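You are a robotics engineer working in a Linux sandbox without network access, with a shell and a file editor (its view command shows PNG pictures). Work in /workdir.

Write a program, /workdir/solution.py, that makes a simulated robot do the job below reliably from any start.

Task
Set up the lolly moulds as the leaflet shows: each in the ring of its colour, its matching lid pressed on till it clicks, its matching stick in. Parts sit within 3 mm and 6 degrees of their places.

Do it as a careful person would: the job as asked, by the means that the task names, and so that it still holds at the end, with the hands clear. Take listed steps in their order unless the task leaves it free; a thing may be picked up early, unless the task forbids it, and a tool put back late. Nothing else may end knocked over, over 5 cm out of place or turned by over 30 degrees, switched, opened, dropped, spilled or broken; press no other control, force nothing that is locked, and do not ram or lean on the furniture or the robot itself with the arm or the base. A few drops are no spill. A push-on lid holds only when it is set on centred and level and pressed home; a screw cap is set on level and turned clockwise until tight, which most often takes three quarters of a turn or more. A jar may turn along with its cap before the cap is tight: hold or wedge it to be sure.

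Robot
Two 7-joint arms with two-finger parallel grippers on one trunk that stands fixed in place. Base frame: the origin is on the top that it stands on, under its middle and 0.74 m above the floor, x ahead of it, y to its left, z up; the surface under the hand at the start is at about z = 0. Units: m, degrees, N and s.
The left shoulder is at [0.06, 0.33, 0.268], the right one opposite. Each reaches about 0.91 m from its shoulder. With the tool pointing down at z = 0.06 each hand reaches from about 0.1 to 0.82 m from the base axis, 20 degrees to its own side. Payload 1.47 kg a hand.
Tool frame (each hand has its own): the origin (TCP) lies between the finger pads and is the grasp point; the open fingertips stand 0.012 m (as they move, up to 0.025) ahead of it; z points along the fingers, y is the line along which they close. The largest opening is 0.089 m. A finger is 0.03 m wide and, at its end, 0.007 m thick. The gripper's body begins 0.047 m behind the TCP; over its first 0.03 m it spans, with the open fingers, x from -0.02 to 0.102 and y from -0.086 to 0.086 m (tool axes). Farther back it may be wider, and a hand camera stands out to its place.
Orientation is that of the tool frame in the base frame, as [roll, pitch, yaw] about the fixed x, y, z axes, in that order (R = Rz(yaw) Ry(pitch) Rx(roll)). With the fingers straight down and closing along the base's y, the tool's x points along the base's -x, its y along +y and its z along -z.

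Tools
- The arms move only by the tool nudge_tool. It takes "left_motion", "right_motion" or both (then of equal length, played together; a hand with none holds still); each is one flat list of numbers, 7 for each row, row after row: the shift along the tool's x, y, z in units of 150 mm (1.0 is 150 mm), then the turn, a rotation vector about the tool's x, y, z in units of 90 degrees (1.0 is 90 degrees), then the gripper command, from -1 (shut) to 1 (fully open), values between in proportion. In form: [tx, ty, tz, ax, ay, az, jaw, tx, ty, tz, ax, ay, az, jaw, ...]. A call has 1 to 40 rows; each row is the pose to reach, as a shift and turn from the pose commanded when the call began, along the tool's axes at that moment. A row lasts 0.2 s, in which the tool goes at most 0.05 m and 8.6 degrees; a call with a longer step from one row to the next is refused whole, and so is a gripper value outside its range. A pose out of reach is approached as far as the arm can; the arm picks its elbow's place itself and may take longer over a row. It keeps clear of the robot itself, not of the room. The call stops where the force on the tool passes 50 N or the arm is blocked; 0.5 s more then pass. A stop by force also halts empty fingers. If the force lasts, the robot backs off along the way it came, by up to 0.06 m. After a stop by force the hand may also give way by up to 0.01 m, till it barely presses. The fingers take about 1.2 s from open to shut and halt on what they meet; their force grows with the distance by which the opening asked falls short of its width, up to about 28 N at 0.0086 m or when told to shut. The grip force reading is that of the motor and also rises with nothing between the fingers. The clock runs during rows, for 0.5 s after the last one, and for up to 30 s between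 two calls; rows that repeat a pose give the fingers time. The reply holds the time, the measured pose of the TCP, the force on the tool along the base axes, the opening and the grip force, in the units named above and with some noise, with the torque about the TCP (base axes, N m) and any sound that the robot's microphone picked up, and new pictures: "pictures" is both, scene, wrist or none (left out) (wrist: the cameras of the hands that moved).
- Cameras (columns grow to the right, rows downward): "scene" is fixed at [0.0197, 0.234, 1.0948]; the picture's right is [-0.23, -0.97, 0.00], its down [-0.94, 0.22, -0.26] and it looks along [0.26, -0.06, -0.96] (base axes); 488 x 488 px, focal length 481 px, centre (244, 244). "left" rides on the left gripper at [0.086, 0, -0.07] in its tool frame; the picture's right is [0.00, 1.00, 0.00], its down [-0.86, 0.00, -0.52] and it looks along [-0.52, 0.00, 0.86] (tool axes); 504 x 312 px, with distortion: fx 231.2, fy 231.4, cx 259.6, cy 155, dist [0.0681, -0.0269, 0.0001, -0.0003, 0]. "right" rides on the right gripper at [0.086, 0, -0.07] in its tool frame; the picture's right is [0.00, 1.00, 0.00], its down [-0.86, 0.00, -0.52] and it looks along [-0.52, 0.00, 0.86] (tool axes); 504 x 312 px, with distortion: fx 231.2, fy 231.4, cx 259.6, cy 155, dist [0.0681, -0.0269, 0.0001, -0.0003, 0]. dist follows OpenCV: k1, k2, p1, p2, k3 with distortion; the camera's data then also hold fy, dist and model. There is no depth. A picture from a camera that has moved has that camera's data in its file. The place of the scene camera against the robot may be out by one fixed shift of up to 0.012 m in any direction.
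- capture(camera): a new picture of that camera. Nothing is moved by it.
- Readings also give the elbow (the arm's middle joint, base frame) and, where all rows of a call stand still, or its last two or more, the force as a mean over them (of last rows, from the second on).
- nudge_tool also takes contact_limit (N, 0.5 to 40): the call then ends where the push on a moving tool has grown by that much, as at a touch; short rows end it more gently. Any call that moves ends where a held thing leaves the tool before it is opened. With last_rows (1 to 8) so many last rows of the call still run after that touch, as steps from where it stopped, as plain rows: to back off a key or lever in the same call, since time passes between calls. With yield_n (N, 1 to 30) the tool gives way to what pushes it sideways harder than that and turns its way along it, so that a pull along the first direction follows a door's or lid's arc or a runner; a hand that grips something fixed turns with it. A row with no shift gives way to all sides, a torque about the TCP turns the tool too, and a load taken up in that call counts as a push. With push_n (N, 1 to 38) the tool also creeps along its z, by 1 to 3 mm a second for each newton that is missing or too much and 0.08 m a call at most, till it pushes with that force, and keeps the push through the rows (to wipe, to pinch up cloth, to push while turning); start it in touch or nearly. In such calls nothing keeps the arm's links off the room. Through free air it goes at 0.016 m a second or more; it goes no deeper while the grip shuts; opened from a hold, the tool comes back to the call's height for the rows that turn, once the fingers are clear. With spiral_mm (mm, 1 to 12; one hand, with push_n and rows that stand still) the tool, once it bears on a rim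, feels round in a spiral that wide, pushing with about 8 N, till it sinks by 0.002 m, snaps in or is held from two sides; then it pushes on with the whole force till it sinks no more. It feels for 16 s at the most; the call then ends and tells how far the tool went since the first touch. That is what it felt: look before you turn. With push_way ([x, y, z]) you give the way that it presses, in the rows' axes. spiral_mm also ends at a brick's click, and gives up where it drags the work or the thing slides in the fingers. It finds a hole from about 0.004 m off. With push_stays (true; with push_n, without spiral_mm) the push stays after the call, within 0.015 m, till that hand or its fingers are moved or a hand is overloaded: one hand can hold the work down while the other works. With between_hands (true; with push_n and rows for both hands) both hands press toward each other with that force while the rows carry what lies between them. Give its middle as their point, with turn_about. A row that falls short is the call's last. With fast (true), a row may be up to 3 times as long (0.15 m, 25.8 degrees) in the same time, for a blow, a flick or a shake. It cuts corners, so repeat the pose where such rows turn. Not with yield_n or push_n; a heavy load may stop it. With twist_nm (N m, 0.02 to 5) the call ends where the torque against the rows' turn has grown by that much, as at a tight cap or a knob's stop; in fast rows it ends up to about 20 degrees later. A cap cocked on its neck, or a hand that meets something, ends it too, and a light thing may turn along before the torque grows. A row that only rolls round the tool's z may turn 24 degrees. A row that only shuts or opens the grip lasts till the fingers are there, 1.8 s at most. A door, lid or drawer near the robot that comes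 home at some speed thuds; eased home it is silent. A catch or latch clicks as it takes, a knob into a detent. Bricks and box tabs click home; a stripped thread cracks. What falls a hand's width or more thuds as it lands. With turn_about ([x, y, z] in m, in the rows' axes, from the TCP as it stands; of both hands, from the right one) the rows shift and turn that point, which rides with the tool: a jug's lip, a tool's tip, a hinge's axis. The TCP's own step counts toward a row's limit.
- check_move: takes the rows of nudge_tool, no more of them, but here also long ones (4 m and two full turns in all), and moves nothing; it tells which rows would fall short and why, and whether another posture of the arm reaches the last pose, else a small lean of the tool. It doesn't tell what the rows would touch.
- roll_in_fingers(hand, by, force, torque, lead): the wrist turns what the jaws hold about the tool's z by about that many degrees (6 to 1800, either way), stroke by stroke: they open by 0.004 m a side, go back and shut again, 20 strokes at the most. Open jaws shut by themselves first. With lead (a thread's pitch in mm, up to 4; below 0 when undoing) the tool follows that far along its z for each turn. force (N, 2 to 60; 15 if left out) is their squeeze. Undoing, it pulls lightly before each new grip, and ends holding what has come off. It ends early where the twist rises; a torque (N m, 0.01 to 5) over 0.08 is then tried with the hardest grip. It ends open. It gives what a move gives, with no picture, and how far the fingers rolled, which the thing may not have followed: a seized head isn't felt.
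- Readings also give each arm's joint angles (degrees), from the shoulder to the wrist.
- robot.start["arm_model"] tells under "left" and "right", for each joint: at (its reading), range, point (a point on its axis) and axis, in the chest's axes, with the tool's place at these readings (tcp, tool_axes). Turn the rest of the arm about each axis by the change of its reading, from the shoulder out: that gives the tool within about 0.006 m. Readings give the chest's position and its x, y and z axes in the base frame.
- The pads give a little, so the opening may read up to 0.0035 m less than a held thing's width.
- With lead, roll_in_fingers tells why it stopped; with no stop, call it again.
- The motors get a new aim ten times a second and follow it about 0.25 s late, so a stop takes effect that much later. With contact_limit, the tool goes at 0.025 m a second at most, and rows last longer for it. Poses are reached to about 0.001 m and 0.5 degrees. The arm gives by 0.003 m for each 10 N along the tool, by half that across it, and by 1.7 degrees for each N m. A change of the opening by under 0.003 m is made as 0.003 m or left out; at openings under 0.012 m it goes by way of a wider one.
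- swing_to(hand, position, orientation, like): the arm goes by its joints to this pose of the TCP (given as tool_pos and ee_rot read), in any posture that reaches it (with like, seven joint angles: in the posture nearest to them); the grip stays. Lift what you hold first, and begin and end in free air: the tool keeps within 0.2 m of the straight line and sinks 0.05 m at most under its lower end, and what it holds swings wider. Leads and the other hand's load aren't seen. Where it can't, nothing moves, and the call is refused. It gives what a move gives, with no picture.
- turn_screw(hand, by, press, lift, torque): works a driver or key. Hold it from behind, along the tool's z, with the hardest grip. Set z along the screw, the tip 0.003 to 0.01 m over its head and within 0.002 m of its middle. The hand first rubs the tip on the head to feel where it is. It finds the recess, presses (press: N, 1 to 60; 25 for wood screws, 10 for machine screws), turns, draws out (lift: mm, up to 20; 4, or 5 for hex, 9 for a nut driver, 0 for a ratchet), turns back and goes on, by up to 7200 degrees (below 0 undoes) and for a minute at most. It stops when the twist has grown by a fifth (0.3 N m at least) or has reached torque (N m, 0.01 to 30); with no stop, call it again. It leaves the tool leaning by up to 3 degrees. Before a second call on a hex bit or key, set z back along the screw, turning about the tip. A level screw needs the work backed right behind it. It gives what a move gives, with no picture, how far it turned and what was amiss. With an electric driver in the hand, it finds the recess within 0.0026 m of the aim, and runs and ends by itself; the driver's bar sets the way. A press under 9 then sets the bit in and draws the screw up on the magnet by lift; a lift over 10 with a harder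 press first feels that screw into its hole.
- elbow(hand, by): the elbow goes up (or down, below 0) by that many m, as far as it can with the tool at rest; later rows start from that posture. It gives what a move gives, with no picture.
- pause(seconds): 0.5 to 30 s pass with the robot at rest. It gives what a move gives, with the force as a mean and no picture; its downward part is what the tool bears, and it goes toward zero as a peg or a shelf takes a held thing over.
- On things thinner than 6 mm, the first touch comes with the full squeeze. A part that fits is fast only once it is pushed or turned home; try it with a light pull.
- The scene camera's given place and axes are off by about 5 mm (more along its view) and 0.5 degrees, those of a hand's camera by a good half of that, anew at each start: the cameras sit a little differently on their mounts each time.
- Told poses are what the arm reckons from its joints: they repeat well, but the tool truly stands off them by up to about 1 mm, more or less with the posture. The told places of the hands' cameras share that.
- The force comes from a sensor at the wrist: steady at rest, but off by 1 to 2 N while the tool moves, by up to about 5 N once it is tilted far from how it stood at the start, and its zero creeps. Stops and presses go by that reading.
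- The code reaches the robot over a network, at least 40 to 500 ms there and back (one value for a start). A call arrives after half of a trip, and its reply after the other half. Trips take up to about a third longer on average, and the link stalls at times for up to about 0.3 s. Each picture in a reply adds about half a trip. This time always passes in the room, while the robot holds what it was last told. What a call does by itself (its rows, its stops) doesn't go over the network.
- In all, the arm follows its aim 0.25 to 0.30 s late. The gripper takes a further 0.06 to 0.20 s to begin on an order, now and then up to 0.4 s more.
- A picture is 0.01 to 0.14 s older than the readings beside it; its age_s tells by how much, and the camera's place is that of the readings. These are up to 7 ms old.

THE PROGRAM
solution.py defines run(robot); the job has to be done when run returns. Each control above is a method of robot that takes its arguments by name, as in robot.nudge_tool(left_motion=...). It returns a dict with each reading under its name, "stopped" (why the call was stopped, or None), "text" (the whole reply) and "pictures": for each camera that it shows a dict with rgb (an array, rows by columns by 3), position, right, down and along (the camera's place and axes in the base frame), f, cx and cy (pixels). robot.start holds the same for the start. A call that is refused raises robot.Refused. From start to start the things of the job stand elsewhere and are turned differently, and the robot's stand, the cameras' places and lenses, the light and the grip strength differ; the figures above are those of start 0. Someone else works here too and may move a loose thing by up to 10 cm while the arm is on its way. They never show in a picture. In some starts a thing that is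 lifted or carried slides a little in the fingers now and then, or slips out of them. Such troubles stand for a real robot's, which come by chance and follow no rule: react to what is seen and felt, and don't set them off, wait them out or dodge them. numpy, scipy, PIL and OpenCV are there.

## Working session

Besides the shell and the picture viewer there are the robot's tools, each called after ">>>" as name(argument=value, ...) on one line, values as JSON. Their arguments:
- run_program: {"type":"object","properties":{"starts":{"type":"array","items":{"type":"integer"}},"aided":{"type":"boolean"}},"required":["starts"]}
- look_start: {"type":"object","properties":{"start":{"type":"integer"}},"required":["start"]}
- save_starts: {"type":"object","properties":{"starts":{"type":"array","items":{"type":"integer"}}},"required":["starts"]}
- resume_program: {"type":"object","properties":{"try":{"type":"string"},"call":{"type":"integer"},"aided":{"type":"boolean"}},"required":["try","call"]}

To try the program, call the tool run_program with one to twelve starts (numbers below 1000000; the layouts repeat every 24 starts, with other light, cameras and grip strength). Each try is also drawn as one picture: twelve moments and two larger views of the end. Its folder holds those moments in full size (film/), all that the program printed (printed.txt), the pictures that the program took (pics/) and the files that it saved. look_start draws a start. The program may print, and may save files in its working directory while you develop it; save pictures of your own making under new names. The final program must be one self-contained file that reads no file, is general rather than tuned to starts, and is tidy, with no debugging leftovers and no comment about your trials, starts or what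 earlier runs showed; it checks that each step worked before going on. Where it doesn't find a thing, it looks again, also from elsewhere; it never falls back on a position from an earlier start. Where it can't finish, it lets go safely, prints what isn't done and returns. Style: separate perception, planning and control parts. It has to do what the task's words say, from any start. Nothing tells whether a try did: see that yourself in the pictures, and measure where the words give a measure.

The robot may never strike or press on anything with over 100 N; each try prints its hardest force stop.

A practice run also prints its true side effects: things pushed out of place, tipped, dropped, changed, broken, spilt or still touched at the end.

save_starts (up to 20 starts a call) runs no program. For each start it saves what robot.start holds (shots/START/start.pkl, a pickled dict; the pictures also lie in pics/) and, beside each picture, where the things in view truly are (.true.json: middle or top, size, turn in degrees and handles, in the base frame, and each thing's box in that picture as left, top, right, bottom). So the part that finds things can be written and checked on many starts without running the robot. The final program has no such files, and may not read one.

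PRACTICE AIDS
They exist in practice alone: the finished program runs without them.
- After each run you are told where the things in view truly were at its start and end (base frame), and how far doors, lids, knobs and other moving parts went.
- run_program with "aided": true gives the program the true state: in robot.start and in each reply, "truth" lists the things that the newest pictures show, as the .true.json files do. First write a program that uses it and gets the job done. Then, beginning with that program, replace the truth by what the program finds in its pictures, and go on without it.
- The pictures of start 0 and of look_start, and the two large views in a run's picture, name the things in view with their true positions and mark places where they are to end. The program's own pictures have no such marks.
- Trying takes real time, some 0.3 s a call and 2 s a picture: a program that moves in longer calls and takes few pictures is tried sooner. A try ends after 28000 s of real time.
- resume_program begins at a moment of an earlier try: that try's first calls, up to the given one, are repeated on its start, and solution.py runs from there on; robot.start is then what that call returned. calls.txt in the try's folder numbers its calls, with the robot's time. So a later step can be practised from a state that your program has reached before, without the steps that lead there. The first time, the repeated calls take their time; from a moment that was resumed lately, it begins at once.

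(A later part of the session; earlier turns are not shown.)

```bash
cd /workdir && cat src/10_model.py src/20_perception.py
```

```text
"""Sets up the lolly mould set: moulds into their rings, lids pressed on, sticks in.

The file has five parts: the model of the things and the robot, perception, planning, control,
and the job that ties them together. Lengths are in m; angles are in radians unless named degrees.
"""
import heapq
from collections import namedtuple
from contextlib import suppress
from dataclasses import dataclass, field
from itertools import combinations, product

import cv2
import numpy as np
from scipy.spatial.transform import Rotation

# ======================================================================================
# Model: the things, the room and the robot
# ======================================================================================

UP = np.array([0.0, 0.0, 1.0])
HANDS = ("left", "right")
HUES = {"red": 2, "orange": 25, "yellow": 48, "green": 130, "blue": 215, "purple": 275}
COLOURS = tuple(HUES)

# A shape is a solid of revolution: convex pieces, each a list of (height over the foot, radius).
Shape = namedtuple("Shape", "name pieces")
MOULD = Shape("mould", (((0.0, 0.015), (0.075, 0.021)),))
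LID = Shape("lid", (((0.0, 0.024), (0.014, 0.024)), ((0.014, 0.008), (0.024, 0.008))))
STICK = Shape("stick", (((0.0, 0.001), (0.005, 0.003), (0.066, 0.003)),
                        ((0.066, 0.010), (0.069, 0.010)),
                        ((0.069, 0.0065), (0.096, 0.0065), (0.099, 0.004))))
MOULD_TOP = Shape("mould", (((0.035, 0.0178), (0.075, 0.021)),))
STICK_HEAD = Shape("stick", STICK.pieces[1:])
STICK_BLADE = Shape("stick", STICK.pieces[:2])
RING = Shape("ring", (((0.0, 0.029),),))
WHOLE = {"mould": MOULD, "lid": LID, "stick": STICK}
SHOWN_AT_FIRST = {"ring": RING, "stick": STICK_HEAD, "mould": MOULD, "lid": LID}
SHOWN_SEATED = {"mould": MOULD_TOP, "lid": LID, "stick": STICK_HEAD}
SHOWN_HELD = {"mould": MOULD, "lid": LID, "stick": STICK_BLADE}
SEATED_ON = {"mould": "ring", "lid": "mould", "stick": "lid"}

RING_HOLE = 0.021
RING_PITCH = 0.068
STAND_SIZE = np.array([0.212, 0.144, 0.041])
HOLDER_SIZE = np.array([0.244, 0.060, 0.080])
HOLDER_RAIL = 0.034
LEAFLET_WIDTH = 0.42
LEAFLET_HEIGHT = 0.265
LEAFLET_LEAN = 0.5
REST_HEIGHT = {"mould": 0.0, "lid": 0.0, "stick": 0.014, "ring": STAND_SIZE[2]}
SEAT_HEIGHT = {"mould": 0.006, "lid": 0.071, "stick": 0.029}
MOUTH_HEIGHT = {"mould": 0.041, "lid": 0.081, "stick": 0.095}

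UPPER_ARM = np.array([0.0525, 0.0, 0.293])
FOREARM = np.array([-0.0775, 0.0, 0.3426])
WRIST = np.array([-0.076, 0.0, 0.2468])
TOOL_AT_ZERO = np.diag([-1.0, -1.0, 1.0])
FULL_OPENING = 0.089

# Capsules (link, end, end, radius) of the right arm at zero angles, from its shoulder.
LINK_CAPSULES = (
    (0, (0, 0, -0.25), (0, 0, -0.05), 0.048), (1, (0, 0, 0), (0, 0.05, 0), 0.052),
    (2, (0, 0.082, 0), (0, 0.082, 0.11), 0.050), (2, (0, 0.04, 0.12), (0, 0, 0.12), 0.050),
    (2, (0, 0, 0.16), (0, 0, 0.20), 0.048), (3, (0.015, 0.012, 0.24), (0.0525, 0.012, 0.293), 0.048),
    (4, (0.0525, -0.03, 0.293), (0.0525, -0.076, 0.293), 0.049),
    (4, (0.015, -0.076, 0.335), (-0.025, -0.076, 0.38), 0.047),
    (4, (-0.025, -0.04, 0.385), (-0.025, 0, 0.39), 0.045), (4, (-0.025, 0, 0.44), (-0.025, 0, 0.49), 0.043),
    (5, (-0.025, -0.025, 0.53), (-0.025, -0.06, 0.57), 0.038),
    (5, (-0.025, -0.06, 0.60), (-0.025, -0.06, 0.636), 0.038),
    (6, (-0.025, 0, 0.636), (-0.101, 0, 0.636), 0.044), (6, (-0.101, 0, 0.67), (-0.101, 0, 0.71), 0.042))
# Spheres in the tool frame, wider than the hand, that the robot will not bring up to its own parts.
HAND_GUARD = np.array([(-0.04, 0.0, -0.09, 0.041), (0.005, 0.034, -0.105, 0.047), (0.005, -0.034, -0.105, 0.047)])
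MAST_CAPSULES = (((0, 0, 0.02), (0, 0, 0.05), 0.052), ((0, 0, 0.11), (-0.25, 0, 0.85), 0.022))


def log(*words):  # DEV
    pass  # DEV
def other(hand):
    return HANDS[1 - HANDS.index(hand)]


def unit(vector):
    return vector / np.linalg.norm(vector, axis=-1, keepdims=True)


def turn(vector):
    """The rotation matrix of a rotation vector."""
    return Rotation.from_rotvec(vector).as_matrix()


def about(axis, angles):
    """Rotation matrices about the y axis (1) or the z axis (2) for an array of angles."""
    angles = np.asarray(angles, float)
    i, j = (axis + 1) % 3, (axis + 2) % 3
    matrices = np.zeros(angles.shape + (3, 3))
    matrices[..., axis, axis] = 1
    matrices[..., i, i] = matrices[..., j, j] = np.cos(angles)
    matrices[..., j, i] = np.sin(angles)
    matrices[..., i, j] = -np.sin(angles)
    return matrices


def shortest_turn(start, end):
    """The least rotation that takes one unit vector to another."""
    cross = np.cross(start, end)
    sine = np.linalg.norm(cross)
    if sine < 1e-9:
        return np.eye(3) if start @ end > 0 else turn(np.pi * unit(np.cross(start, [0.6, 0.8, 0.1])))
    return turn(cross / sine * np.arctan2(sine, start @ end))


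def angle_between(a, b):
    return float(np.arccos(np.clip(a @ b, -1, 1)))


def beads(start, end, spacing):
    """Points from start to end, at most the spacing apart."""
    start, end = np.array(start, float), np.array(end, float)
    return np.linspace(start, end, int(np.ceil(np.linalg.norm(end - start) / spacing)) + 1)


def fingertip_reach(opening):
    """How far the fingertips stand ahead of the TCP: the fingers swing on 55 mm links."""
    return np.sqrt(0.055 ** 2 - (opening / 2 - 0.009) ** 2) - 0.0297


@dataclass
class Pose:
    position: np.ndarray
    axes: np.ndarray

    def shifted(self, shift):
        return Pose(self.position + shift, self.axes)

    def inverse(self):
        return Pose(-self.axes.T @ self.position, self.axes.T)


@dataclass
class Body:
    """A round coloured thing: the middle of its foot and the way of its axis."""
    shape: Shape
    colour: str
    foot: np.ndarray
    axis: np.ndarray = field(default_factory=UP.copy)

    @property
    def name(self):
        return self.shape.name

    @property
    def key(self):
        return self.name, self.colour

    @property
    def height(self):
        return self.shape.pieces[-1][-1][0]

    @property
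    def middle(self):
        return self.at((self.shape.pieces[0][0][0] + self.height) / 2)

    @property
    def tilt(self):
        return angle_between(self.axis, UP)

    @property
    def lowest(self):
        return np.vstack(self.rims())[:, 2].min()

    def at(self, height):
        return self.foot + height * self.axis

    def carried(self, pose):
        """The body as seen from outside a frame with that pose."""
        return Body(self.shape, self.colour, pose.position + pose.axes @ self.foot, pose.axes @ self.axis)

    def placed(self, foot, axis=UP):
        return Body(self.shape, self.colour, np.array(foot, float), np.array(axis, float))

    def shown_as(self, shape):
        return Body(shape, self.colour, self.foot, self.axis)

    def rims(self, count=40):
        """Points on the circles that bound each convex piece."""
        angles = np.linspace(0, 2 * np.pi, count, endpoint=False)
        circle = np.column_stack([np.cos(angles), np.sin(angles)]) @ shortest_turn(UP, self.axis)[:, :2].T
        return [np.vstack([self.at(height) + radius * circle for height, radius in piece])
                for piece in self.shape.pieces]

    def spheres(self):
        """Small spheres (x, y, z, radius) that cover the body's surface."""
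        points = [beads(a, b, 0.015) for rim in self.rims(8) for a, b in zip(rim[:8], rim[-8:])]
        return np.column_stack([np.vstack(points), np.full(sum(map(len, points)), 0.002)])


Box = namedtuple("Box", "frame half")


def box_distance(points, box):
    outside = np.abs((points - box.frame.position) @ box.frame.axes) - box.half
    return np.linalg.norm(np.maximum(outside, 0), axis=-1) + np.minimum(outside.max(-1), 0)


def box_corners(box):
    """The corners of a box, as far as it is above the table."""
    corners = box.frame.position + (list(product((-1, 1), repeat=3)) * box.half) @ box.frame.axes.T
    return np.maximum(corners, [-np.inf, -np.inf, 0])


def row_frame(points):
    """The middle of some points on the table, and axes with x along their longest way."""
    points = np.array(points)[:, :2]
    way = np.linalg.svd(points - points.mean(0))[2][0]
    return Pose(np.append(points.mean(0), 0.0), about(2, np.arctan2(way[1], way[0])))


class World:
    """What is known of the room. Until they are measured, wall and leaflet are taken to be close."""

    def __init__(self):
        self.bodies = {}
        self.seated = set()
        self.slots = {}
        self.strays = {}
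        self.tried = []
        self.wall = -0.46
        self.leaflet = Pose(np.array([0.45, 0.0, 0.0]), np.eye(3))
        self.leaflet_width = 2.0

    def put(self, *bodies):
        for body in bodies:
            self.bodies[body.key] = body
            self.strays.pop(body.key, None)
            if body.shape is STICK_HEAD and abs(body.foot[2] - REST_HEIGHT["stick"]) < 0.002:
                self._note_slot(body)

    def put_seated(self, part):
        self.put(self.seat(part).shown_as(SHOWN_SEATED[part.name]))
        self.seated.add(part.key)

    def lose(self, body):
        """Notes that a part has left its known place, and must be looked for near it."""
        self.bodies.pop(body.key, None)
        self.seated.discard(body.key)
        self.strays[body.key] = body.middle

    def rings(self):
        return [body for body in self.bodies.values() if body.shape is RING]

    def _note_slot(self, stick):
        """Notes where a stick stands in the holder. If it stands elsewhere than before, so does the holder."""
        shift = stick.foot - self.slots.setdefault(stick.colour, stick.foot)
        for colour in self.slots if np.linalg.norm(shift) > 0.01 else [stick.colour]:
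            self.slots[colour] = self.slots[colour] + shift

    def stand(self):
        """The rings and all that sits in them."""
        return self.rings() + [self.bodies[key] for key in self.seated]

    def stand_middle(self):
        return np.mean([ring.foot for ring in self.rings()], 0)

    def loose(self):
        return [body for key, body in self.bodies.items() if body.shape is not RING and key not in self.seated]

    def missing(self):
        return [(name, colour) for name in SHOWN_AT_FIRST for colour in COLOURS if (name, colour) not in self.bodies]

    def can_seat(self, key):
        """Whether the step before is done for that part."""
        name, colour = key
        return name == "mould" or (SEATED_ON[name], colour) in self.seated

    def seat(self, part):
        """The part where it belongs: in its ring, or on the part of the step before."""
        base = self.bodies[SEATED_ON[part.name], part.colour]
        return part.placed(np.append(base.foot[:2], SEAT_HEIGHT[part.name]))

    def furniture(self):
        """The stand and the stick holder, as boxes that are mirrored in the table."""
        boxes = []
        if self.rings():
            boxes.append(Box(row_frame([ring.foot for ring in self.rings()]), STAND_SIZE * [0.5, 0.5, 1]))
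        if len(self.slots) > 1:
            frame = row_frame(list(self.slots.values()))
            boxes.append(Box(frame, np.array([HOLDER_SIZE[0] / 2, HOLDER_RAIL / 2, HOLDER_SIZE[2]])))
            boxes.append(Box(frame, np.array([HOLDER_SIZE[0] / 2, HOLDER_SIZE[1] / 2, 0.012])))
        return boxes

    def leaflet_distance(self, points):
        x, y, z = np.moveaxis((points - self.leaflet.position) @ self.leaflet.axes, -1, 0)
        return np.max([(LEAFLET_LEAN * z - x) / np.hypot(1, LEAFLET_LEAN), np.abs(y) - self.leaflet_width / 2,
                       z - LEAFLET_HEIGHT], 0)

    def leaflet_gap(self, start, end):
        """How near a straight line comes to the leaflet."""
        return self.leaflet_distance(beads(start, end, 0.01)).min()


def hand_spheres(opening):
    """Spheres (x, y, z, radius) in the tool frame that cover the gripper and its camera."""
    tip, half = fingertip_reach(opening), opening / 2
    side = [(x, half + 0.004 + back / 12, tip - 0.004 - back, 0.0045 + back / 12)
            for x in (-0.011, 0, 0.011) for back in (0, 0.012, 0.024)]
    side += [(x, half + out, tip - back, 0.012)
             for x in (-0.007, 0.007) for out, back in ((0.011, 0.045), (0.027, 0.062))]
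    side += [(0, half / 2 + 0.033, -0.062, 0.018), (0, 0.04, -0.09, 0.022),
             (0, 0.018, -0.077, 0.030), (0, 0.014, -0.11, 0.039)]
    middle = [(0, 0, -0.15, 0.042), (0.086, 0, -0.073, 0.025), (0.058, 0, -0.1, 0.015), (-0.04, 0, -0.165, 0.013)]
    return np.vstack([side, np.array(side) * [1, -1, 1, 1], middle])


class Arm:
    """The kinematics of one arm, for arrays of postures. The left arm mirrors the right one."""

    def __init__(self, hand, model, chest):
        self.side = 1.0 if hand == "right" else -1.0
        self.signs = np.array([self.side, 1] * 3 + [self.side])
        self.shoulder = np.array(chest) + model["point"][0]
        self.low, self.high = np.radians(model["range"]).T
        spheres = [(link, *point * [1, self.side, 1], radius)
                   for link, a, b, radius in LINK_CAPSULES for point in beads(a, b, 0.045)]
        self.links = np.array([sphere[0] for sphere in spheres])
        self.centres = np.array([sphere[1:4] for sphere in spheres])
        self.radii = np.array([sphere[4] for sphere in spheres])
        wrist = UPPER_ARM + FOREARM
        self.pivots = np.array([[0, 0, 0]] * 3 + [UPPER_ARM, wrist, wrist, wrist + WRIST])

    def frames(self, postures):
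        """Each link's rotation and shift from its place at zero angles."""
        axes = [np.tile(np.eye(3), (len(postures), 1, 1))]
        shifts = [np.tile(self.shoulder, (len(postures), 1))]
        for joint, pivot in enumerate(self.pivots):
            axes.append(axes[-1] @ about(1 if joint % 2 else 2, postures[:, joint] * self.signs[joint]))
            shifts.append(shifts[-1] + (axes[-2] - axes[-1]) @ pivot)
        return np.stack(axes, 1), np.stack(shifts, 1)

    def tools(self, postures):
        axes, shifts = self.frames(postures)
        return axes[:, 7] @ self.pivots[6] + shifts[:, 7], axes[:, 7] @ TOOL_AT_ZERO

    def tool(self, posture):
        positions, axes = self.tools(posture[None])
        return Pose(positions[0], axes[0])

    def link_centres(self, postures):
        axes, shifts = self.frames(postures)
        return np.einsum("nsij,sj->nsi", axes[:, self.links], self.centres) + shifts[:, self.links]

    def spheres(self, posture, opening):
        """Spheres (x, y, z, radius) that cover the arm and its hand."""
        tool, hand = self.tool(posture), hand_spheres(opening)
        hand[:, :3] = tool.position + hand[:, :3] @ tool.axes.T
        return np.vstack([np.column_stack([self.link_centres(posture[None])[0], self.radii]), hand])

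    def alike(self, one, another):
        """Whether two postures put the elbow, the forearm and the tool at nearly the same places."""
        pair = np.array([one, another])
        positions, axes = self.tools(pair)
        return (np.linalg.norm(np.subtract(*self.link_centres(pair)), axis=1)[self.links > 2].max() < 0.035
< truncated lines 362-806 >
...le(view, body.middle, world)
                        and (body.shape is not STICK_HEAD or wood_share(view, body) > 0.25)):
                    sightings.append((overlap, index, body))
    best, most = None, 0.2
    for own, _, body in sightings:
        evidence = 0.01 * own
        for index, view in enumerate(views):
            overlaps = [overlap for overlap, where, same in sightings if where == index
                        and same.shape is body.shape and np.linalg.norm(same.foot - body.foot) < 0.015]
            if overlaps:
                evidence += max(overlaps) - 0.55
            else:
                share = colour_share(view, body, world)
                evidence -= 0.12 if share is not None and share < 0.3 else 0.0
        if evidence > most:
            best, most = body, evidence
    return best


def stand_rings(sighted):
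    """Snaps six sighted rings to the stand's grid; None if they do not form it."""
    if any(ring is None for ring in sighted):
        return None
    frame = row_frame([ring.foot for ring in sighted])
    local = (np.array([ring.foot for ring in sighted]) - frame.position) @ frame.axes
    grid = np.column_stack([np.round(local[:, 0] / RING_PITCH) * RING_PITCH,
                            np.sign(local[:, 1]) * RING_PITCH / 2, np.full(len(local), STAND_SIZE[2])])
    if np.abs(grid - local).max() > 0.012 or len(set(map(tuple, grid))) < len(sighted):
        return None
    return [ring.placed(frame.position + frame.axes @ spot) for ring, spot in zip(sighted, grid)]


def take_stock(views, world):
    """Looks in the pictures for all that is missing and stands upright."""
    if not world.rings():
        world.put(*stand_rings([find(views, [resting("ring", colour)], world) for colour in COLOURS]) or ())
    for colour in COLOURS:
        models = [resting(name, colour) for name in WHOLE if (name, colour) not in world.bodies]
        while models and (body := find(views, models, world)):
            models = [model for model in models if model.shape is not body.shape]
            world.put(body)
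            log('found', body.key, (body.foot * 1000).round(), len(views))  # DEV


def review(view, world, held):
    """Brings the places of the loose parts up to date with a picture; True if one is seen to have moved."""
    parts = [part for part in world.loose() if part.key != held]
    for part in parts:
        share = colour_share(view, part, world)
        if share is not None and share < 0.55:
            log('gone', part.key, (part.foot * 1000).round(), round(share, 2))  # DEV
            world.lose(part)
    take_stock([view], world)
    return any(np.linalg.norm(world.bodies.get(part.key, part).foot - part.foot) > 0.008 for part in parts)


def sits(views, part, world):
    """Whether the pictures show a part at its seat; None if too little of it would be in sight to tell."""
    part = part.shown_as(SHOWN_SEATED[part.name])
    fit = refine(views, [part], 0.05 * ON_TABLE, world, (4, 2))
    log('placed', part.key, ((fit.bodies[0].foot - part.foot) * 1000).round(1), round(fit.support, 2), fit.in_sight)  # DEV
    if fit.in_sight < 15:
        return None
    return bool(fit.support > 0.5 and np.linalg.norm(fit.bodies[0].foot - part.foot) < 0.003)


def fit_held(view, part, grip_height, world):
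    """How a part sits in the tool frame: as before, unless it is clearly seen to have slid or swung."""
    tool = view.tool
    expected = part.shown_as(SHOWN_HELD[part.name]).carried(tool)
    freedoms, pivot = (IN_FINGERS.reshape(-1, 3) @ tool.axes.T).reshape(-1, 6), expected.at(grip_height + 0.005)
    fit = refine([view], [expected], freedoms, world, (12, 8, 5, 3, 2), pivot)
    seen = fit.bodies[0].shown_as(part.shape).carried(tool.inverse())
    slid = (np.abs(seen.foot - part.foot) > LEAST_SLIDE).any()
    log('load', part.key, ((seen.foot - part.foot) * 1000).round(1), np.degrees(seen.axis - part.axis).round(1), round(fit.support, 2), fit.in_sight, 'SLID' * bool(slid))  # DEV
    return seen if slid and fit.support > 0.6 else part


def crossings(views, patches, world):
    """The points over the table where the sight lines to patches in two pictures meet."""
    lines = [(view, view.rays(middle)[0]) for view, found in zip(views, patches) for _, middle in found]
    points = []
    for (one, ray), (another, other_ray) in combinations(lines, 2):
        if one is not another and angle_between(ray, other_ray) > 0.15:
            far = np.linalg.lstsq(np.column_stack([ray, -other_ray]), another.position - one.position, rcond=None)[0]
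            near, other_near = one.position + far[0] * ray, another.position + far[1] * other_ray
            point = (near + other_near) / 2
            borne = point[2] < 0.06 or any(box_distance(point, box) < 0.08 for box in world.furniture())
            if (np.linalg.norm(near - other_near) < 0.02 and borne
                    and (on_table(one, point, world) or on_table(another, point, world))
                    and all(np.linalg.norm(point - known) > 0.025 for known in points)):
                points.append(point)
    return points


def probes(views, patches, body, world):
    """Sight lines through the patches near a body and through a band round them.

    Gives their origins, their ways and weights that add up to 1 inside the patches and to -1 outside.
    """
    origins, ways, signs = [np.zeros((0, 3))], [np.zeros((0, 3))], []
    for view, found in zip(views, patches):
        mask = np.zeros_like(view.hidden)
        for blob, middle in found:
            if np.linalg.norm(np.cross(body.middle - view.position, view.rays(middle)[0])) < 0.055:
                mask |= blob
        if mask.any():
            away = cv2.distanceTransform(1 - mask, cv2.DIST_L2, 3)
            for sign, area in ((1, mask), (-1, (away > 1) & (away < 7) & (view.hidden_for(body, world) == 0))):
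                pixels = np.argwhere(area)[:, ::-1]
                pixels = pixels[np.random.default_rng(0).permutation(len(pixels))[:130]]
                if len(pixels):
                    origins.append(np.tile(view.position, (len(pixels), 1)))
                    ways.append(view.rays(pixels))
                    signs += [sign] * len(pixels)
    signs = np.array(signs)
    return np.vstack(origins), np.vstack(ways), signs / np.where(signs > 0, (signs > 0).sum(), (signs < 0).sum())


def pierced(shape, feet, axes, origins, ways):
    """For each pose of a shape, which of some lines pass through it."""
    slope = axes @ ways.T + 1e-9
    start = axes @ origins.T - (feet * axes).sum(1)[:, None]
    along = (origins * ways).sum(1) - feet @ ways.T
    square = (origins ** 2).sum(1) - 2 * feet @ origins.T + (feet ** 2).sum(1)[:, None]
    nearest = start + slope * (start * slope - along) / np.maximum(1 - slope ** 2, 1e-9)
    inside = np.zeros(slope.shape, bool)
    for piece in shape.pieces:
        heights, radii = np.array(piece).T
        height = np.clip(nearest, heights[0], heights[-1])
        far = (height - start) / slope
        inside |= square + far * (2 * along + far) - height ** 2 < np.interp(height, heights, radii) ** 2
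    return inside


def fit_anyhow(body, origins, ways, weights):
    """The pose near the body's middle that fills the patches best, by ever finer random trials, with its score."""
    random, half = np.random.default_rng(0), body.height / 2
    middles = body.middle + 0.006 * random.normal(size=(1200, 3))
    axes = unit(random.normal(size=(1200, 3)))
    if body.name == "stick":
        middles -= 0.018 * axes
    for spread in 0.7 ** np.arange(9):
        scores = pierced(body.shape, middles - half * axes, axes, origins, ways) @ weights
        best = np.argsort(-scores)[:30]
        fitted, score = body.placed(middles[best[0]] - half * axes[best[0]], axes[best[0]]), scores[best[0]]
        steps = spread * random.normal(size=(2, 420, 3)) * (np.arange(420) >= 30)[:, None]
        middles, axes = np.tile(middles[best], (14, 1)) + 0.005 * steps[0], unit(np.tile(axes[best], (14, 1)) + 0.25 * steps[1])
    return fitted, score


def facing(views, lid):
    """A lid's outline is alike from both sides; the place of its dark hole tells which side is up."""
    turned = lid.placed(lid.at(0.014), -lid.axis)
    upright, flipped = (lid, turned) if lid.axis[2] > 0 else (turned, lid)
    holes = np.array([upright.at(lid.height), flipped.at(0.012)])
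    shades = [view.sample(view.rgb, view.project(holes)).sum(-1).ravel()
              for view in views if view.faces(holes).all() and view.shows(view.project(holes)).all()]
    log('neck', np.round(shades).tolist())  # DEV
    if abs(lid.axis[2]) < 0.5 or not shades:
        return lid
    return (upright, flipped)[np.median(shades, 0).argmin()]


def at_rest(body):
    """The body set exactly on the table, and exactly on end, where it nearly is so."""
    if abs(body.axis[2]) > np.cos(0.12 if body.lowest < 0.006 else 0.06):
        axis = np.sign(body.axis[2]) * UP
        body = body.placed(body.middle - body.height / 2 * axis, axis)
    return body.placed(body.foot - body.lowest * UP, body.axis) if body.lowest < 0.004 else body


def find_anyhow(views, key, world):
    """A part in whatever pose it has come to rest, from pictures taken at several places; or None."""
    name, colour = key
    upright = find(views, [resting(name, colour)], world)
    if upright is not None:
        fit = refine(views, [upright], ON_TABLE, world)
        log('upright', key, (fit.bodies[0].foot * 1000).round(), round(fit.support, 2), fit.in_sight)  # DEV
        if fit.support > 0.8:
            return fit.bodies[0]
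    model, best, most = Body(WHOLE[name], colour, np.zeros(3)), None, 0.0
    for level in COLOUR_LIMITS[colour][2]:
        patches = [blobs(view, colour, hidden_by_kin(view, colour, world), level) for view in views]
        for point in crossings(views, patches, world)[:6]:
            body = model.placed(point - model.middle)
            body, score = fit_anyhow(body, *probes(views, patches, body, world))
            fit = refine(views, [body], ANYHOW, world, (4, 3, 2, 2))
            log('anyhow', key, level, (body.middle * 1000).round(), round(np.degrees(body.tilt)), round(score, 2), round(fit.support, 2), fit.in_sight)  # DEV
            if (score > 0.6 and fit.support > 0.5 and fit.in_sight > 60 and score + fit.support > most
                    and any(on_table(view, body.middle, world) for view in views)):
                best, most = fit.bodies[0], score + fit.support
    if best is not None:
        best = at_rest(facing(views, best) if name == "lid" else best)
        log('fallen', key, (best.middle * 1000).round(1), best.axis.round(2), round(np.degrees(best.tilt)))  # DEV
    return best


def find_stand(views, world):
    """Moves the stand to where the colours of its rings, moulds and lids show best, up to a hand's length away."""
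    middle = world.stand_middle()
    steps, yaws = np.arange(-0.12, 0.121, 0.008), np.radians(np.arange(-36, 37, 6))
    trials = np.array([(x, y, 0, 0, 0, yaw) for x, y, yaw in product(steps, steps, yaws)])
    scores = np.zeros(len(trials))
    for colour in COLOURS:
        top = world.bodies[next((name, colour) for name in ("lid", "mould", "ring")
                                if name == "ring" or (name, colour) in world.seated)]
        centre = top.at(top.shape.pieces[0][-1][0])
        points = centre + 0.85 * (top.rims(8)[0][-8:] - centre) - middle
        points = points @ about(2, trials[:, 5]).transpose(0, 2, 1) + middle + trials[:, None, :3]
        for view in views:
            pixels = view.project(points)
            strengths = view.sample(cv2.blur(view.strengths[colour], (5, 5)), pixels)
            scores += (np.minimum(strengths, 0.4) * view.shows(pixels)).mean(1)
    fit = refine(views, twisted(world.stand(), trials[scores.argmax()], middle), TURNING_ON_TABLE, world, (10, 5, 2))
    log('stand search', (trials[scores.argmax()] * 1000).round(), round(fit.support, 2), fit.in_sight)  # DEV
    if fit.support > 0.6:
        world.put(*fit.bodies)


def table_map(views):
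    """A grid on the table's plane: near 1 where a picture shows bare table, 0 where all show something
    else, and NaN out of sight. The table has a warmer tint than the wall, the floor and the leaflet.
    """
    grid = np.stack(np.meshgrid(MAP_X, MAP_Y, 0.0, indexing="ij"), -1)[:, :, 0]
    cells = np.full(grid.shape[:2], np.nan)
    for view in views:
        pixels = view.project(grid)
        rgb = view.sample(cv2.GaussianBlur(view.rgb, (0, 0), 1.5), pixels)
        warmth = (rgb[..., 0] + rgb[..., 1] - 2 * rgb[..., 2]) / (rgb.sum(-1) + 1)
        in_sight = view.shows(pixels) & view.faces(grid)
        warmth = cv2.morphologyEx(np.where(in_sight & (warmth < 0.2), warmth, -1), cv2.MORPH_OPEN, np.ones((5, 5)))
        middle = warmth[np.ix_((MAP_X > 0.15) & (MAP_X < 0.5), np.abs(MAP_Y) < 0.42)]
        if (middle > -1).sum() > 500:
            bare = np.clip(1 + (warmth - np.percentile(middle[middle > -1], 65)) / 0.045, 0, 1)
            cells = np.fmax(cells, np.where(in_sight, bare, np.nan))
    return cells


def measure_room(views, world):
    """Places the wall at the table's right edge, and the leaflet where it covers the table."""
    cells = table_map(views)
    table = (cells[(MAP_X > 0.1) & (MAP_X < 0.7)] > 0.5).sum(0) > 15
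    world.wall = MAP_Y[~table & (MAP_Y < -0.3)].max(initial=MAP_Y[0])
    along = np.linspace(-1, 1, 21) * (LEAFLET_WIDTH / 2 - 0.005)
    inside = [(depth, y) for depth in (0.005, 0.015) for y in along]
    inside += [(depth, y) for depth in (0.07, 0.1, 0.13) for y in along[4:-4]]
    outside = [(depth, y) for depth in (-0.005, -0.015) for y in along]
    outside += [(depth, side * (LEAFLET_WIDTH / 2 + 0.012)) for depth in (0.0, 0.01, 0.02) for side in (1, -1)]
    best = 0.4
    for yaw in np.radians(np.arange(-20, 21, 2)):
        kernel = np.zeros((121, 121), np.float32)
        for points, sign in ((outside, 1), (inside, -1)):
            spots = np.round(np.array(points) @ about(2, yaw)[:2, :2].T / MAP_CELL).astype(int) + 60
            np.add.at(kernel, tuple(spots.T), sign / len(points))
        scores = cv2.filter2D(np.nan_to_num(cells, nan=0.5), -1, kernel) * ((MAP_X > 0.35) & (MAP_X < 0.68))[:, None]
        if scores.max() > best:
            best = scores.max()
            row, column = np.unravel_index(scores.argmax(), scores.shape)
            frame = Pose(np.array([MAP_X[row], MAP_Y[column], 0.0]), about(2, yaw))
            likely = MAP_Y[(scores > best - 0.04).any(0)] - MAP_Y[column]
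            world.leaflet = frame.shifted(frame.axes[:, 1] * (likely[0] + likely[-1]) / 2)
            world.leaflet_width = LEAFLET_WIDTH + likely[-1] - likely[0]
    log('room', round(world.wall, 3), world.leaflet.position.round(3), round(np.degrees(np.arcsin(world.leaflet.axes[1, 0]))), round(float(best), 2), round(world.leaflet_width, 3))  # DEV
```

```bash
cd /workdir && sed -n 355,422p src/10_model.py; sed -n 1,385p src/20_perception.py
```

```text
        return np.vstack([np.column_stack([self.link_centres(posture[None])[0], self.radii]), hand])

    def alike(self, one, another):
        """Whether two postures put the elbow, the forearm and the tool at nearly the same places."""
        pair = np.array([one, another])
        positions, axes = self.tools(pair)
        return (np.linalg.norm(np.subtract(*self.link_centres(pair)), axis=1)[self.links > 2].max() < 0.035
                and np.linalg.norm(np.subtract(*positions)) < 0.005 and np.abs(np.subtract(*axes)).max() < 0.03)

    def room_in_joints(self, postures):
        return np.minimum(postures - self.low, self.high - postures).min(-1)

    def solutions(self, positions, axes):
        """Postures within the joint ranges for some tool poses, and the pose that each belongs to.

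        With the last joint fixed, the wrist's middle is known and the rest follows in closed form.
        """
        last = np.radians(np.arange(-168, 169, 4.0))
        owner = np.repeat(np.arange(len(positions)), len(last))
        q7 = np.tile(last, len(positions))
        hand = axes[owner] @ TOOL_AT_ZERO @ about(2, -q7)
        wrist = positions[owner] - hand @ WRIST - self.shoulder
        upper, fore = np.linalg.norm(UPPER_ARM), np.linalg.norm(FOREARM)
        bend = ((wrist ** 2).sum(1) - upper ** 2 - fore ** 2) / (2 * upper * fore)
        q4 = np.arccos(np.clip(bend, -1, 1)) + angle_between(UPPER_ARM / upper, FOREARM / fore)
        from_forearm = about(1, -q4) @ UPPER_ARM + FOREARM
        from_hand = np.einsum("nji,nj->ni", hand, wrist)
        lean = from_forearm[:, 2] / np.hypot(from_hand[:, 0], from_hand[:, 2])
        exists = (np.abs(bend) < 0.985) & (np.abs(lean) < 1)
        postures = []
        for flip in (1, -1):
            q6 = flip * np.arccos(np.clip(lean, -1, 1)) - np.arctan2(from_hand[:, 0], from_hand[:, 2])
            seen = np.einsum("nij,nj->ni", about(1, q6), from_hand)
            q5 = np.arctan2(0, from_forearm[:, 0]) - np.arctan2(seen[:, 1], seen[:, 0])
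            top = hand @ about(1, -q6) @ about(2, -q5) @ about(1, -q4)
            for back in (1, -1):
                q1 = np.arctan2(back * top[:, 1, 2], back * top[:, 0, 2])
                q2 = back * np.arccos(np.clip(top[:, 2, 2], -1, 1))
                q3 = np.arctan2(back * top[:, 2, 1], -back * top[:, 2, 0])
                postures.append(np.column_stack([q1, q2, q3, q4, q5, q6, q7]))
        postures = np.vstack(postures) * self.signs
        postures = (postures - self.low) % (2 * np.pi) + self.low
        good = np.tile(exists, 4) & (self.room_in_joints(postures) > np.radians(4))
        return postures[good], np.tile(owner, 4)[good]

    def follow(self, postures, positions, axes, rounds=3):
        """The postures that the least joint motion leads to near tool poses, and how far they miss."""
        for _ in range(rounds):
            links, shifts = self.frames(postures)
            pivots = np.einsum("njab,jb->nja", links[:, 1:], self.pivots) + shifts[:, 1:]
            ways = np.stack([links[:, j + 1, :, 1 if j % 2 else 2] * self.signs[j] for j in range(7)], 1)
            jacobian = np.concatenate([np.cross(ways, pivots[:, 6:] - pivots), ways], 2)
            off = Rotation.from_matrix(axes @ (links[:, 7] @ TOOL_AT_ZERO).transpose(0, 2, 1)).as_rotvec()
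            error = np.hstack([positions - pivots[:, 6], off])
            normal = jacobian.transpose(0, 2, 1) @ jacobian + 1e-5 * np.eye(6)
            step = (jacobian @ np.linalg.solve(normal, error[..., None]))[..., 0]
            postures = postures + step / np.maximum(1, np.abs(step).max(1, keepdims=True) / 0.4)
        return postures, np.linalg.norm(self.tools(postures)[0] - positions, axis=1)


def wrist_family(postures):
    """0 for a wrist that is bent the usual way, else 1 or -1 by the way that the forearm is rolled over."""
    return np.where(postures[..., 5] > np.radians(-15), 0, np.sign(postures[..., 4]))


MAST = np.array([(*point, radius) for a, b, radius in MAST_CAPSULES for point in beads(a, b, 0.025)])
MAST_PLATE = Box(Pose(np.array([-0.025, 0.0, 0.104]), np.eye(3)), np.array([0.098, 0.026, 0.011]))


# ======================================================================================
# Perception: finding the things in the hand cameras' pictures
# ======================================================================================

TABLE_TINT = np.array([1.06, 1.01, 0.93])
# For each colour: how far the hue may lie under and over its own, and the saturations at which
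# patches are cut out. Glare pales the colours, and the wooden holder is a pale orange.
COLOUR_LIMITS = {"red": (24, 11, (0.25, 0.42)), "orange": (12, 11, (0.33, 0.5, 0.64)),
                 "yellow": (12, 22, (0.33, 0.5)), "green": (42, 42, (0.17, 0.32)),
                 "blue": (28, 25, (0.22, 0.4)), "purple": (30, 38, (0.17, 0.3))}
# By about so many pixels a blurred outline may be swollen or shrunk.
SWELL = 0.2
MAP_CELL = 0.005
MAP_X, MAP_Y = np.arange(0.0, 0.85, MAP_CELL), np.arange(-0.9, 0.9, MAP_CELL)
ON_TABLE = np.array([[1, 0, 0, 0, 0, 0], [0, 1, 0, 0, 0, 0]]) * 0.02
TURNING_ON_TABLE = np.vstack([ON_TABLE, [0, 0, 0, 0, 0, 0.2]])
IN_FINGERS = np.diag([0.0003, 0.0005, 0.003, 0.005, 0.02, 0.0])[:5]
LEAST_SLIDE = np.array([0.002, 0.002, 0.0045])
ANYHOW = np.diag([0.005] * 3 + [0.15] * 3)

Edges = namedtuple("Edges", "points pulls misses expected")
NO_EDGES = Edges(np.zeros((0, 3)), np.zeros((0, 3)), np.zeros(0), 0)
Fit = namedtuple("Fit", "bodies support in_sight")


class Camera:
    """What is learnt about a hand camera: its colour cast and how it truly sits on its mount."""

    def __init__(self, picture):
        pixels = picture["rgb"][:180].reshape(-1, 3).astype(float)
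        bright = pixels.max(1)
        plain = pixels[(pixels.min(1) > 0.66 * bright) & (bright > 70)]
        table = np.median(plain, 0) if len(plain) > 1000 else TABLE_TINT
        self.gains = TABLE_TINT * table.mean() / table
        self.shift = np.zeros(3)
        self.twist = np.zeros(3)
        self.calibrated = False


class View:
    """One picture, sorted into the six colours, with the places that the robot hides."""

    def __init__(self, picture, camera, tool, opening, robot_spheres):
        self.camera, self.tool = camera, tool
        self.told_position = np.array(picture["position"], float)
        self.told_axes = Rotation.from_matrix(
            np.column_stack([picture["right"], picture["down"], picture["along"]])).as_matrix()
        self.focal = np.array([picture["f"], picture.get("fy", picture["f"])])
        self.centre = np.array([picture["cx"], picture["cy"]])
        self.distortion = np.array(picture.get("dist", np.zeros(5)), float)
        self.size = np.array(picture["rgb"].shape[1::-1])
        self.recalibrate()
        self.rgb = cv2.GaussianBlur((picture["rgb"] * camera.gains).astype(np.float32), (0, 0), 0.7)
        self.strengths = colour_strengths(self.rgb)
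        self.hidden = self._hidden(opening, robot_spheres)

    def recalibrate(self):
        self.position = self.told_position + self.told_axes @ self.camera.shift
        self.axes = self.told_axes @ turn(self.camera.twist)

    def project(self, points):
        local = (points - self.position) @ self.axes
        flat = local[..., :2] / np.maximum(local[..., 2:], 1e-3)
        x, y = flat[..., 0], flat[..., 1]
        k1, k2, p1, p2, k3 = self.distortion
        r2 = np.minimum(x * x + y * y, 2.2)
        tangential = np.stack([2 * p1 * x * y + p2 * (r2 + 2 * x * x), p1 * (r2 + 2 * y * y) + 2 * p2 * x * y], -1)
        bent = flat * (1 + r2 * (k1 + r2 * (k2 + r2 * k3)))[..., None] + np.clip(tangential, -0.01, 0.01)
        return np.clip(bent * self.focal + self.centre, -4000, 4000)

    def rays(self, pixels):
        matrix = np.array([[self.focal[0], 0, self.centre[0]], [0, self.focal[1], self.centre[1]], [0, 0, 1]])
        flat = cv2.undistortPoints(np.array(pixels, float).reshape(-1, 1, 2), matrix, self.distortion)[:, 0]
        return unit(np.column_stack([flat, np.ones(len(flat))]) @ self.axes.T)

    def at_height(self, pixel, height):
        """The point at that height which a pixel shows, or None if it looks too flat or upward."""
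        ray = self.rays(pixel)[0]
        if ray[2] > -0.25 or height > self.position[2] - 0.03:
            return None
        return self.position + ray * (height - self.position[2]) / ray[2]

    def faces(self, points):
        return (points - self.position) @ self.axes[:, 2] > 0.04

    def frames(self, body):
        """Whether some of the body may be in the picture."""
        return self.faces(body.middle) and (np.abs(self.project(body.middle) - self.centre) < self.centre + 25).all()

    def sample(self, image, pixels):
        pixels = np.atleast_3d(pixels.T).T.astype(np.float32)
        return cv2.remap(image, pixels[..., 0], pixels[..., 1], cv2.INTER_LINEAR, borderMode=cv2.BORDER_REPLICATE)

    def shows(self, pixels, hidden=None):
        """Which pixels lie in the picture and are not hidden."""
        hidden = self.hidden if hidden is None else hidden
        inside = ((pixels > 3) & (pixels < self.size - 4)).all(-1)
        whole = np.clip(np.round(pixels).astype(int), 0, self.size - 1)
        return inside & (hidden[whole[..., 1], whole[..., 0]] == 0)

    def paint(self, canvas, points, value=1, grow=0):
        """Fills the convex outline of some points."""
        hull = cv2.convexHull(np.round(self.project(points) * 16).astype(np.int32))
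        cv2.fillConvexPoly(canvas, hull, value, cv2.LINE_8, 4)
        if grow:
            cv2.polylines(canvas, [hull], True, value, 2 * grow, cv2.LINE_8, 4)

    def silhouette(self, body):
        canvas = np.zeros_like(self.hidden)
        for rim in body.rims(24):
            self.paint(canvas, rim)
        if body.shape is RING:
            self.paint(canvas, body.foot + (body.rims(24)[0] - body.foot) * RING_HOLE / RING.pieces[0][0][1], 0)
        return canvas

    def hidden_by(self, bodies):
        canvas = self.hidden.copy()
        for body in bodies:
            if self.faces(body.middle):
                for rim in body.rims(16):
                    self.paint(canvas, rim, grow=3)
        return canvas

    def hidden_for(self, body, world):
        """Where the body's outline cannot show: behind nearer things, or against its own colour."""
        ray = body.middle - self.position
        covers = []
        for other in world.bodies.values():
            to_other = other.middle - self.position
            in_line = np.linalg.norm(np.cross(to_other, unit(ray))) < 0.12
            if in_line and other.key != body.key and (other.colour == body.colour or to_other @ to_other < ray @ ray):
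                covers.append(other)
        canvas = self.hidden_by(covers)
        for box in world.furniture():
            if (body.middle[2] < box.half[2] - 0.005
                    and box_distance(beads(body.middle, self.position, 0.02), box).min() < 0.025):
                self.paint(canvas, box_corners(box), grow=2)
        return canvas

    def _hidden(self, opening, robot_spheres):
        canvas = np.zeros(self.size[::-1], np.uint8)
        tip, half = fingertip_reach(opening), opening / 2
        outline = ((0, 0.008), (0.03, 0.013), (0.042, 0.024), (0.06, 0.04), (0.075, 0.042))
        for side in (1, -1):
            for pair in zip(outline, outline[1:]):
                corners = np.array([(x, side * (half + y), tip - back)
                                    for back, thick in pair for x in (-0.016, 0.016) for y in (0, thick)])
                self.paint(canvas, self.tool.position + corners @ self.tool.axes.T,
                           grow=3 if self.camera.calibrated else 12)
        ball = unit(np.array([p for p in np.ndindex(3, 3, 3) if p != (1, 1, 1)]) - 1.0)
        for *centre, radius in robot_spheres:
            if (centre - self.position) @ self.axes[:, 2] > radius + 0.01:
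                self.paint(canvas, centre + 1.1 * radius * ball)
        if self.faces(box_corners(MAST_PLATE)).all():
            self.paint(canvas, box_corners(MAST_PLATE), grow=3)
        return canvas


def colour_strengths(rgb):
    """For each colour, the saturation of the pixels that have its hue."""
    hue, saturation, value = cv2.split(cv2.cvtColor(rgb / 255, cv2.COLOR_RGB2HSV))
    saturation *= np.minimum(1, value / 0.1)
    strengths = {}
    for colour, (under, over, _) in COLOUR_LIMITS.items():
        off = (hue - HUES[colour] + 180) % 360 - 180
        strengths[colour] = saturation * np.clip(0.5 + np.minimum(off + under, over - off) / 4, 0, 1)
    return strengths


def outline(view, body):
    """Points on the body's silhouette, about two pixels apart, with their outward normals."""
    rims = body.rims()
    flats = [view.project(rim).astype(np.float32) for rim in rims]
    hulls = [cv2.convexHull(flat, returnPoints=False)[:, 0] for flat in flats]
    points, normals = [], []
    for piece, (rim, flat, hull) in enumerate(zip(rims, flats, hulls)):
        loop = np.append(hull, hull[0])
        sides = np.diff(flat[loop], axis=0)
        along = np.append(0, np.cumsum(np.linalg.norm(sides, axis=1) + 1e-6))
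        marks = np.arange(0, along[-1], max(2.0, along[-1] / 160))
        spots = np.column_stack([np.interp(marks, along, rim[loop, k]) for k in range(3)])
        side = sides[np.searchsorted(along, marks, side="right") - 1]
        outward = unit(side[:, ::-1] * [1, -1] + 1e-9)
        pixels = view.project(spots)
        outward *= np.sign(((pixels - flat[hull].mean(0)) * outward).sum(1))[:, None]
        free = np.ones(len(spots), bool)
        for other in set(range(len(rims))) - {piece}:
            free &= [cv2.pointPolygonTest(flats[other][hulls[other]], tuple(pixel), True) < -1.5 for pixel in pixels]
        points.append(spots[free])
        normals.append(outward[free])
    return np.vstack(points), np.vstack(normals)


def trace(view, body, reach, hidden):
    """Looks up to `reach` pixels across the body's expected outline for the edge of its colour.

    Gives the outline's points with an edge, how a shift of each moves its pixel across the outline,
    the edges' distances in pixels, and the number of points that should have been in sight.
    """
    points, normals = outline(view, body)
    pixels = view.project(points)
    seen = view.shows(pixels, hidden) & view.shows(pixels + 2 * normals, hidden)
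    if not seen.any():
        return NO_EDGES
    points, normals, pixels = points[seen], normals[seen], pixels[seen]
    steps = np.arange(-reach - 3, reach + 3.1, 0.5)
    sums = np.cumsum(view.sample(view.strengths[body.colour], pixels[:, None] + steps[:, None] * normals[:, None]), 1)
    falls = (2 * sums[:, 6:-6] - sums[:, :-12] - sums[:, 12:]) / 6
    offsets = steps[6:-6] + 0.25
    best = np.argmax(np.minimum(falls, 0.2 + 0.3 * falls) - 0.08 * np.abs(offsets) / reach, 1)
    coarse = offsets[best]
    near = np.arange(-2.5, 2.6, 0.5)
    colours = view.sample(view.rgb, pixels[:, None] + (coarse[:, None] + near)[..., None] * normals[:, None])
    chroma = colours - colours.mean(2, keepdims=True)
    contrast = chroma[:, :2].mean(1) - chroma[:, -2:].mean(1)
    slope = -np.diff(np.einsum("nsc,nc->ns", chroma, contrast), axis=1)
    weights = np.maximum(slope - 0.4 * slope.max(1, keepdims=True), 0) + 1e-9
    misses = coarse + weights @ (near[:-1] + 0.25) / weights.sum(1)
    good = ((falls[np.arange(len(best)), best] > 0.11) & (np.linalg.norm(contrast, axis=1) > 7)
            & view.shows(pixels + misses[:, None] * normals, hidden))
    moved = view.project(points[:, None] + 1e-5 * np.eye(3)) - pixels[:, None]
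    pulls = np.einsum("nkp,np->nk", moved, normals) / 1e-5
    return Edges(points[good], pulls[good], misses[good], len(points))


def robust_step(design, misses, so_far, scale):
    """Solves design @ step = misses, with outliers faded out and unit priors on so_far + step."""
    step = np.zeros(design.shape[1])
    for _ in range(6):
        weighted = design.T / (1 + ((misses - design @ step) / scale) ** 2) / 0.7 ** 2
        step = np.linalg.solve(weighted @ design + np.eye(len(step)), weighted @ misses - so_far)
    return step


def twist_rows(edges, pivot):
    return np.hstack([edges.pulls, np.cross(edges.points - pivot, edges.pulls)])


def twisted(bodies, twist, pivot):
    axes = turn(twist[3:])
    return [body.carried(Pose(pivot + twist[:3] - axes @ pivot, axes)) for body in bodies]


def sight_lines(views, bodies, world):
    """For each picture that may show one of the bodies: the view, the body's index and what hides it."""
    return [(view, index, view.hidden_for(body, world))
            for view in views for index, body in enumerate(bodies) if view.frames(body)]


def trace_all(lines, bodies, reach):
    found = [NO_EDGES] + [trace(view, bodies[index], reach, hidden) for view, index, hidden in lines]
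    return Edges(*(np.concatenate(column) for column in list(zip(*found))[:3]), sum(e.expected for e in found))


def refine(views, bodies, freedoms, world, reaches=(14, 7, 3, 2), pivot=None):
    """Moves bodies, as one, so that their outlines fit the pictures.

    Each row of freedoms is a shift and a turn about the pivot, of the size that is likely.
    Of the outline's points that are in sight, the support is the share with an edge on it.
    """
    pivot = np.mean([body.middle for body in bodies], 0) if pivot is None else pivot
    lines = sight_lines(views, bodies, world)
    amounts = np.zeros(len(freedoms) + 1)
    fit = Fit(bodies, 0.0, 0)
    for reach in reaches:
        edges = trace_all(lines, fit.bodies, reach)
        if len(edges.misses) < 8:
            return Fit(bodies, 0.0, edges.expected)
        swell = np.full(len(edges.misses), SWELL)
        design = np.column_stack([twist_rows(edges, pivot + amounts[:-1] @ freedoms[:, :3]) @ freedoms.T, swell])
        misses = edges.misses - swell * amounts[-1]
        step = robust_step(design, misses, amounts, reach / 4)
        amounts += step
        fit = Fit(twisted(bodies, amounts[:-1] @ freedoms, pivot),
                  (np.abs(misses - design @ step) < 1.0).sum() / edges.expected, edges.expected)
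    return fit


def calibrate(camera, views, world):
    """Finds how the camera sits on its mount, and where things stand, from pictures at several turns of the hand."""
    spread = np.array([0.004] * 3 + [0.008] * 3)
    groups = [world.stand()] + [[part] for part in world.loose()]
    lines = [[sight_lines([view], group, world) for view in views] for group in groups]
    for reach in (10, 5, 3, 2):
        design, misses = [], []
        pivots = [np.mean([body.middle for body in group], 0) for group in groups]
        for index, group in enumerate(groups):
            for view, seen in zip(views, lines[index]):
                edges = trace_all(seen, group, reach)
                rows = np.zeros((len(edges.misses), 7 + 3 * len(groups)))
                mount = twist_rows(edges, view.position).reshape(-1, 3) @ view.told_axes
                rows[:, :6], rows[:, 6] = -spread * mount.reshape(-1, 6), 0.3
                rows[:, 7 + 3 * index:10 + 3 * index] = twist_rows(edges, pivots[index]) @ TURNING_ON_TABLE.T
                design.append(rows)
                misses.append(edges.misses)
        design, misses = np.vstack(design), np.concatenate(misses)
        so_far = np.zeros(design.shape[1])
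        so_far[:6] = np.append(camera.shift, camera.twist) / spread
        step = robust_step(design, misses, so_far, reach / 4)
        camera.shift, camera.twist = np.split((so_far + step)[:6] * spread, 2)
        groups = [twisted(group, amounts @ TURNING_ON_TABLE, pivot)
                  for group, amounts, pivot in zip(groups, step[7:].reshape(-1, 3), pivots)]
        for view in views:
            view.recalibrate()
    world.put(*(body for group in groups for body in group))
    camera.calibrated = (np.abs(misses - design @ step) < 0.7).sum() > 300
    log('calib', camera.calibrated, len(misses), (np.abs(misses - design @ step) < 0.7).mean().round(2), (camera.shift * 1000).round(1), np.degrees(camera.twist).round(2), 'swell', round(step[6] * 0.3, 2))  # DEV


def blobs(view, colour, hidden, level):
    """The patches of one colour, each as a mask with its middle."""
    mask = np.uint8((view.strengths[colour] > level) & (hidden == 0))
    mask = cv2.morphologyEx(mask, cv2.MORPH_OPEN, np.ones((3, 3), np.uint8))
    count, labels, stats, middles = cv2.connectedComponentsWithStats(mask)
    return [(labels == k, middles[k]) for k in range(1, count) if stats[k, cv2.CC_STAT_AREA] >= 40]


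def hidden_by_kin(view, colour, world):
    """Where the robot or a known thing of that colour is in the picture."""
    return view.hidden_by([body.shown_as(WHOLE.get(body.name, RING))
                           for body in world.bodies.values() if body.colour == colour])


def match_blob(view, blob, middle, body, hidden):
    """Slides a body over the table until its silhouette lies on a patch; gives it with their overlap."""
    height = body.middle[2]
    target = view.at_height(middle, height)
    if target is None:
        return body, 0.0
    body = body.placed(body.foot + target - body.middle, body.axis)
    sight = hidden == 0
    for _ in range(3):
        moments = cv2.moments(view.silhouette(body) & sight, True)
        if not 0.4 < blob.sum() / (moments["m00"] + 1) < 2.0:
            return body, 0.0
        now = view.at_height(np.array([moments["m10"], moments["m01"]]) / moments["m00"], height)
        if now is None:
            return body, 0.0
        body = body.placed(body.foot + target - now, body.axis)
    shown = (view.silhouette(body) > 0) & sight
    in_sight = view.shows(view.project(np.vstack(body.rims(12))), hidden).mean()
    return body, (shown & blob).sum() / (shown | blob).sum() * min(1.0, 0.4 + 0.75 * in_sight)


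def resting(name, colour):
    """The thing as it stands before the job, somewhere on the table, as far as it can be seen."""
    return Body(SHOWN_AT_FIRST[name], colour, REST_HEIGHT[name] * UP)


def colour_share(view, body, world):
    """The share of the body's silhouette that has its colour, or None if it is mostly out of sight."""
    if not view.frames(body) or world.leaflet_gap(view.position, body.middle) < 0.015:
        return None
    hidden = view.hidden_for(body, world)
    if view.shows(view.project(np.vstack(body.rims(12))), hidden).mean() < 0.7:
        return None
    shown = (view.silhouette(body) > 0) & (hidden == 0)
    return (view.strengths[body.colour][shown] > COLOUR_LIMITS[body.colour][2][0]).mean() if shown.sum() > 60 else None


def on_table(view, point, world):
    """Whether something seen there can be a thing on the table. What shows against the leaflet may be a drawing."""
    x, y, z = point
    behind = view.position + (point - view.position) * view.position[2] / max(view.position[2] - z, 0.02)
    return -0.25 < x < 0.78 and abs(y) < 0.9 and -0.01 < z < 0.15 and world.leaflet_gap(view.position, behind) > 0


def wood_share(view, stick):
    """How much of what is seen round a stick's collar has the colour of the holder."""
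    collar = stick.rims(16)[0][:16]
    pixels = view.project(1.4 * collar - 0.4 * collar.mean(0))
    return (view.sample(view.strengths["orange"], pixels) > 0.15).mean()


def find(views, models, world):
    """Of some upright things of one colour, the one that the pictures bear out best, at its place; or None."""
    colour, sightings = models[0].colour, []
    for index, view in enumerate(views):
        hidden = hidden_by_kin(view, colour, world)
        for level in COLOUR_LIMITS[colour][2]:
            for (blob, middle), model in product(blobs(view, colour, hidden, level), models):
                body, overlap = match_blob(view, blob, middle, model, hidden)
                if (overlap > 0.55 and on_table(view, body.middle, world)
                        and (body.shape is not STICK_HEAD or wood_share(view, body) > 0.25)):
```

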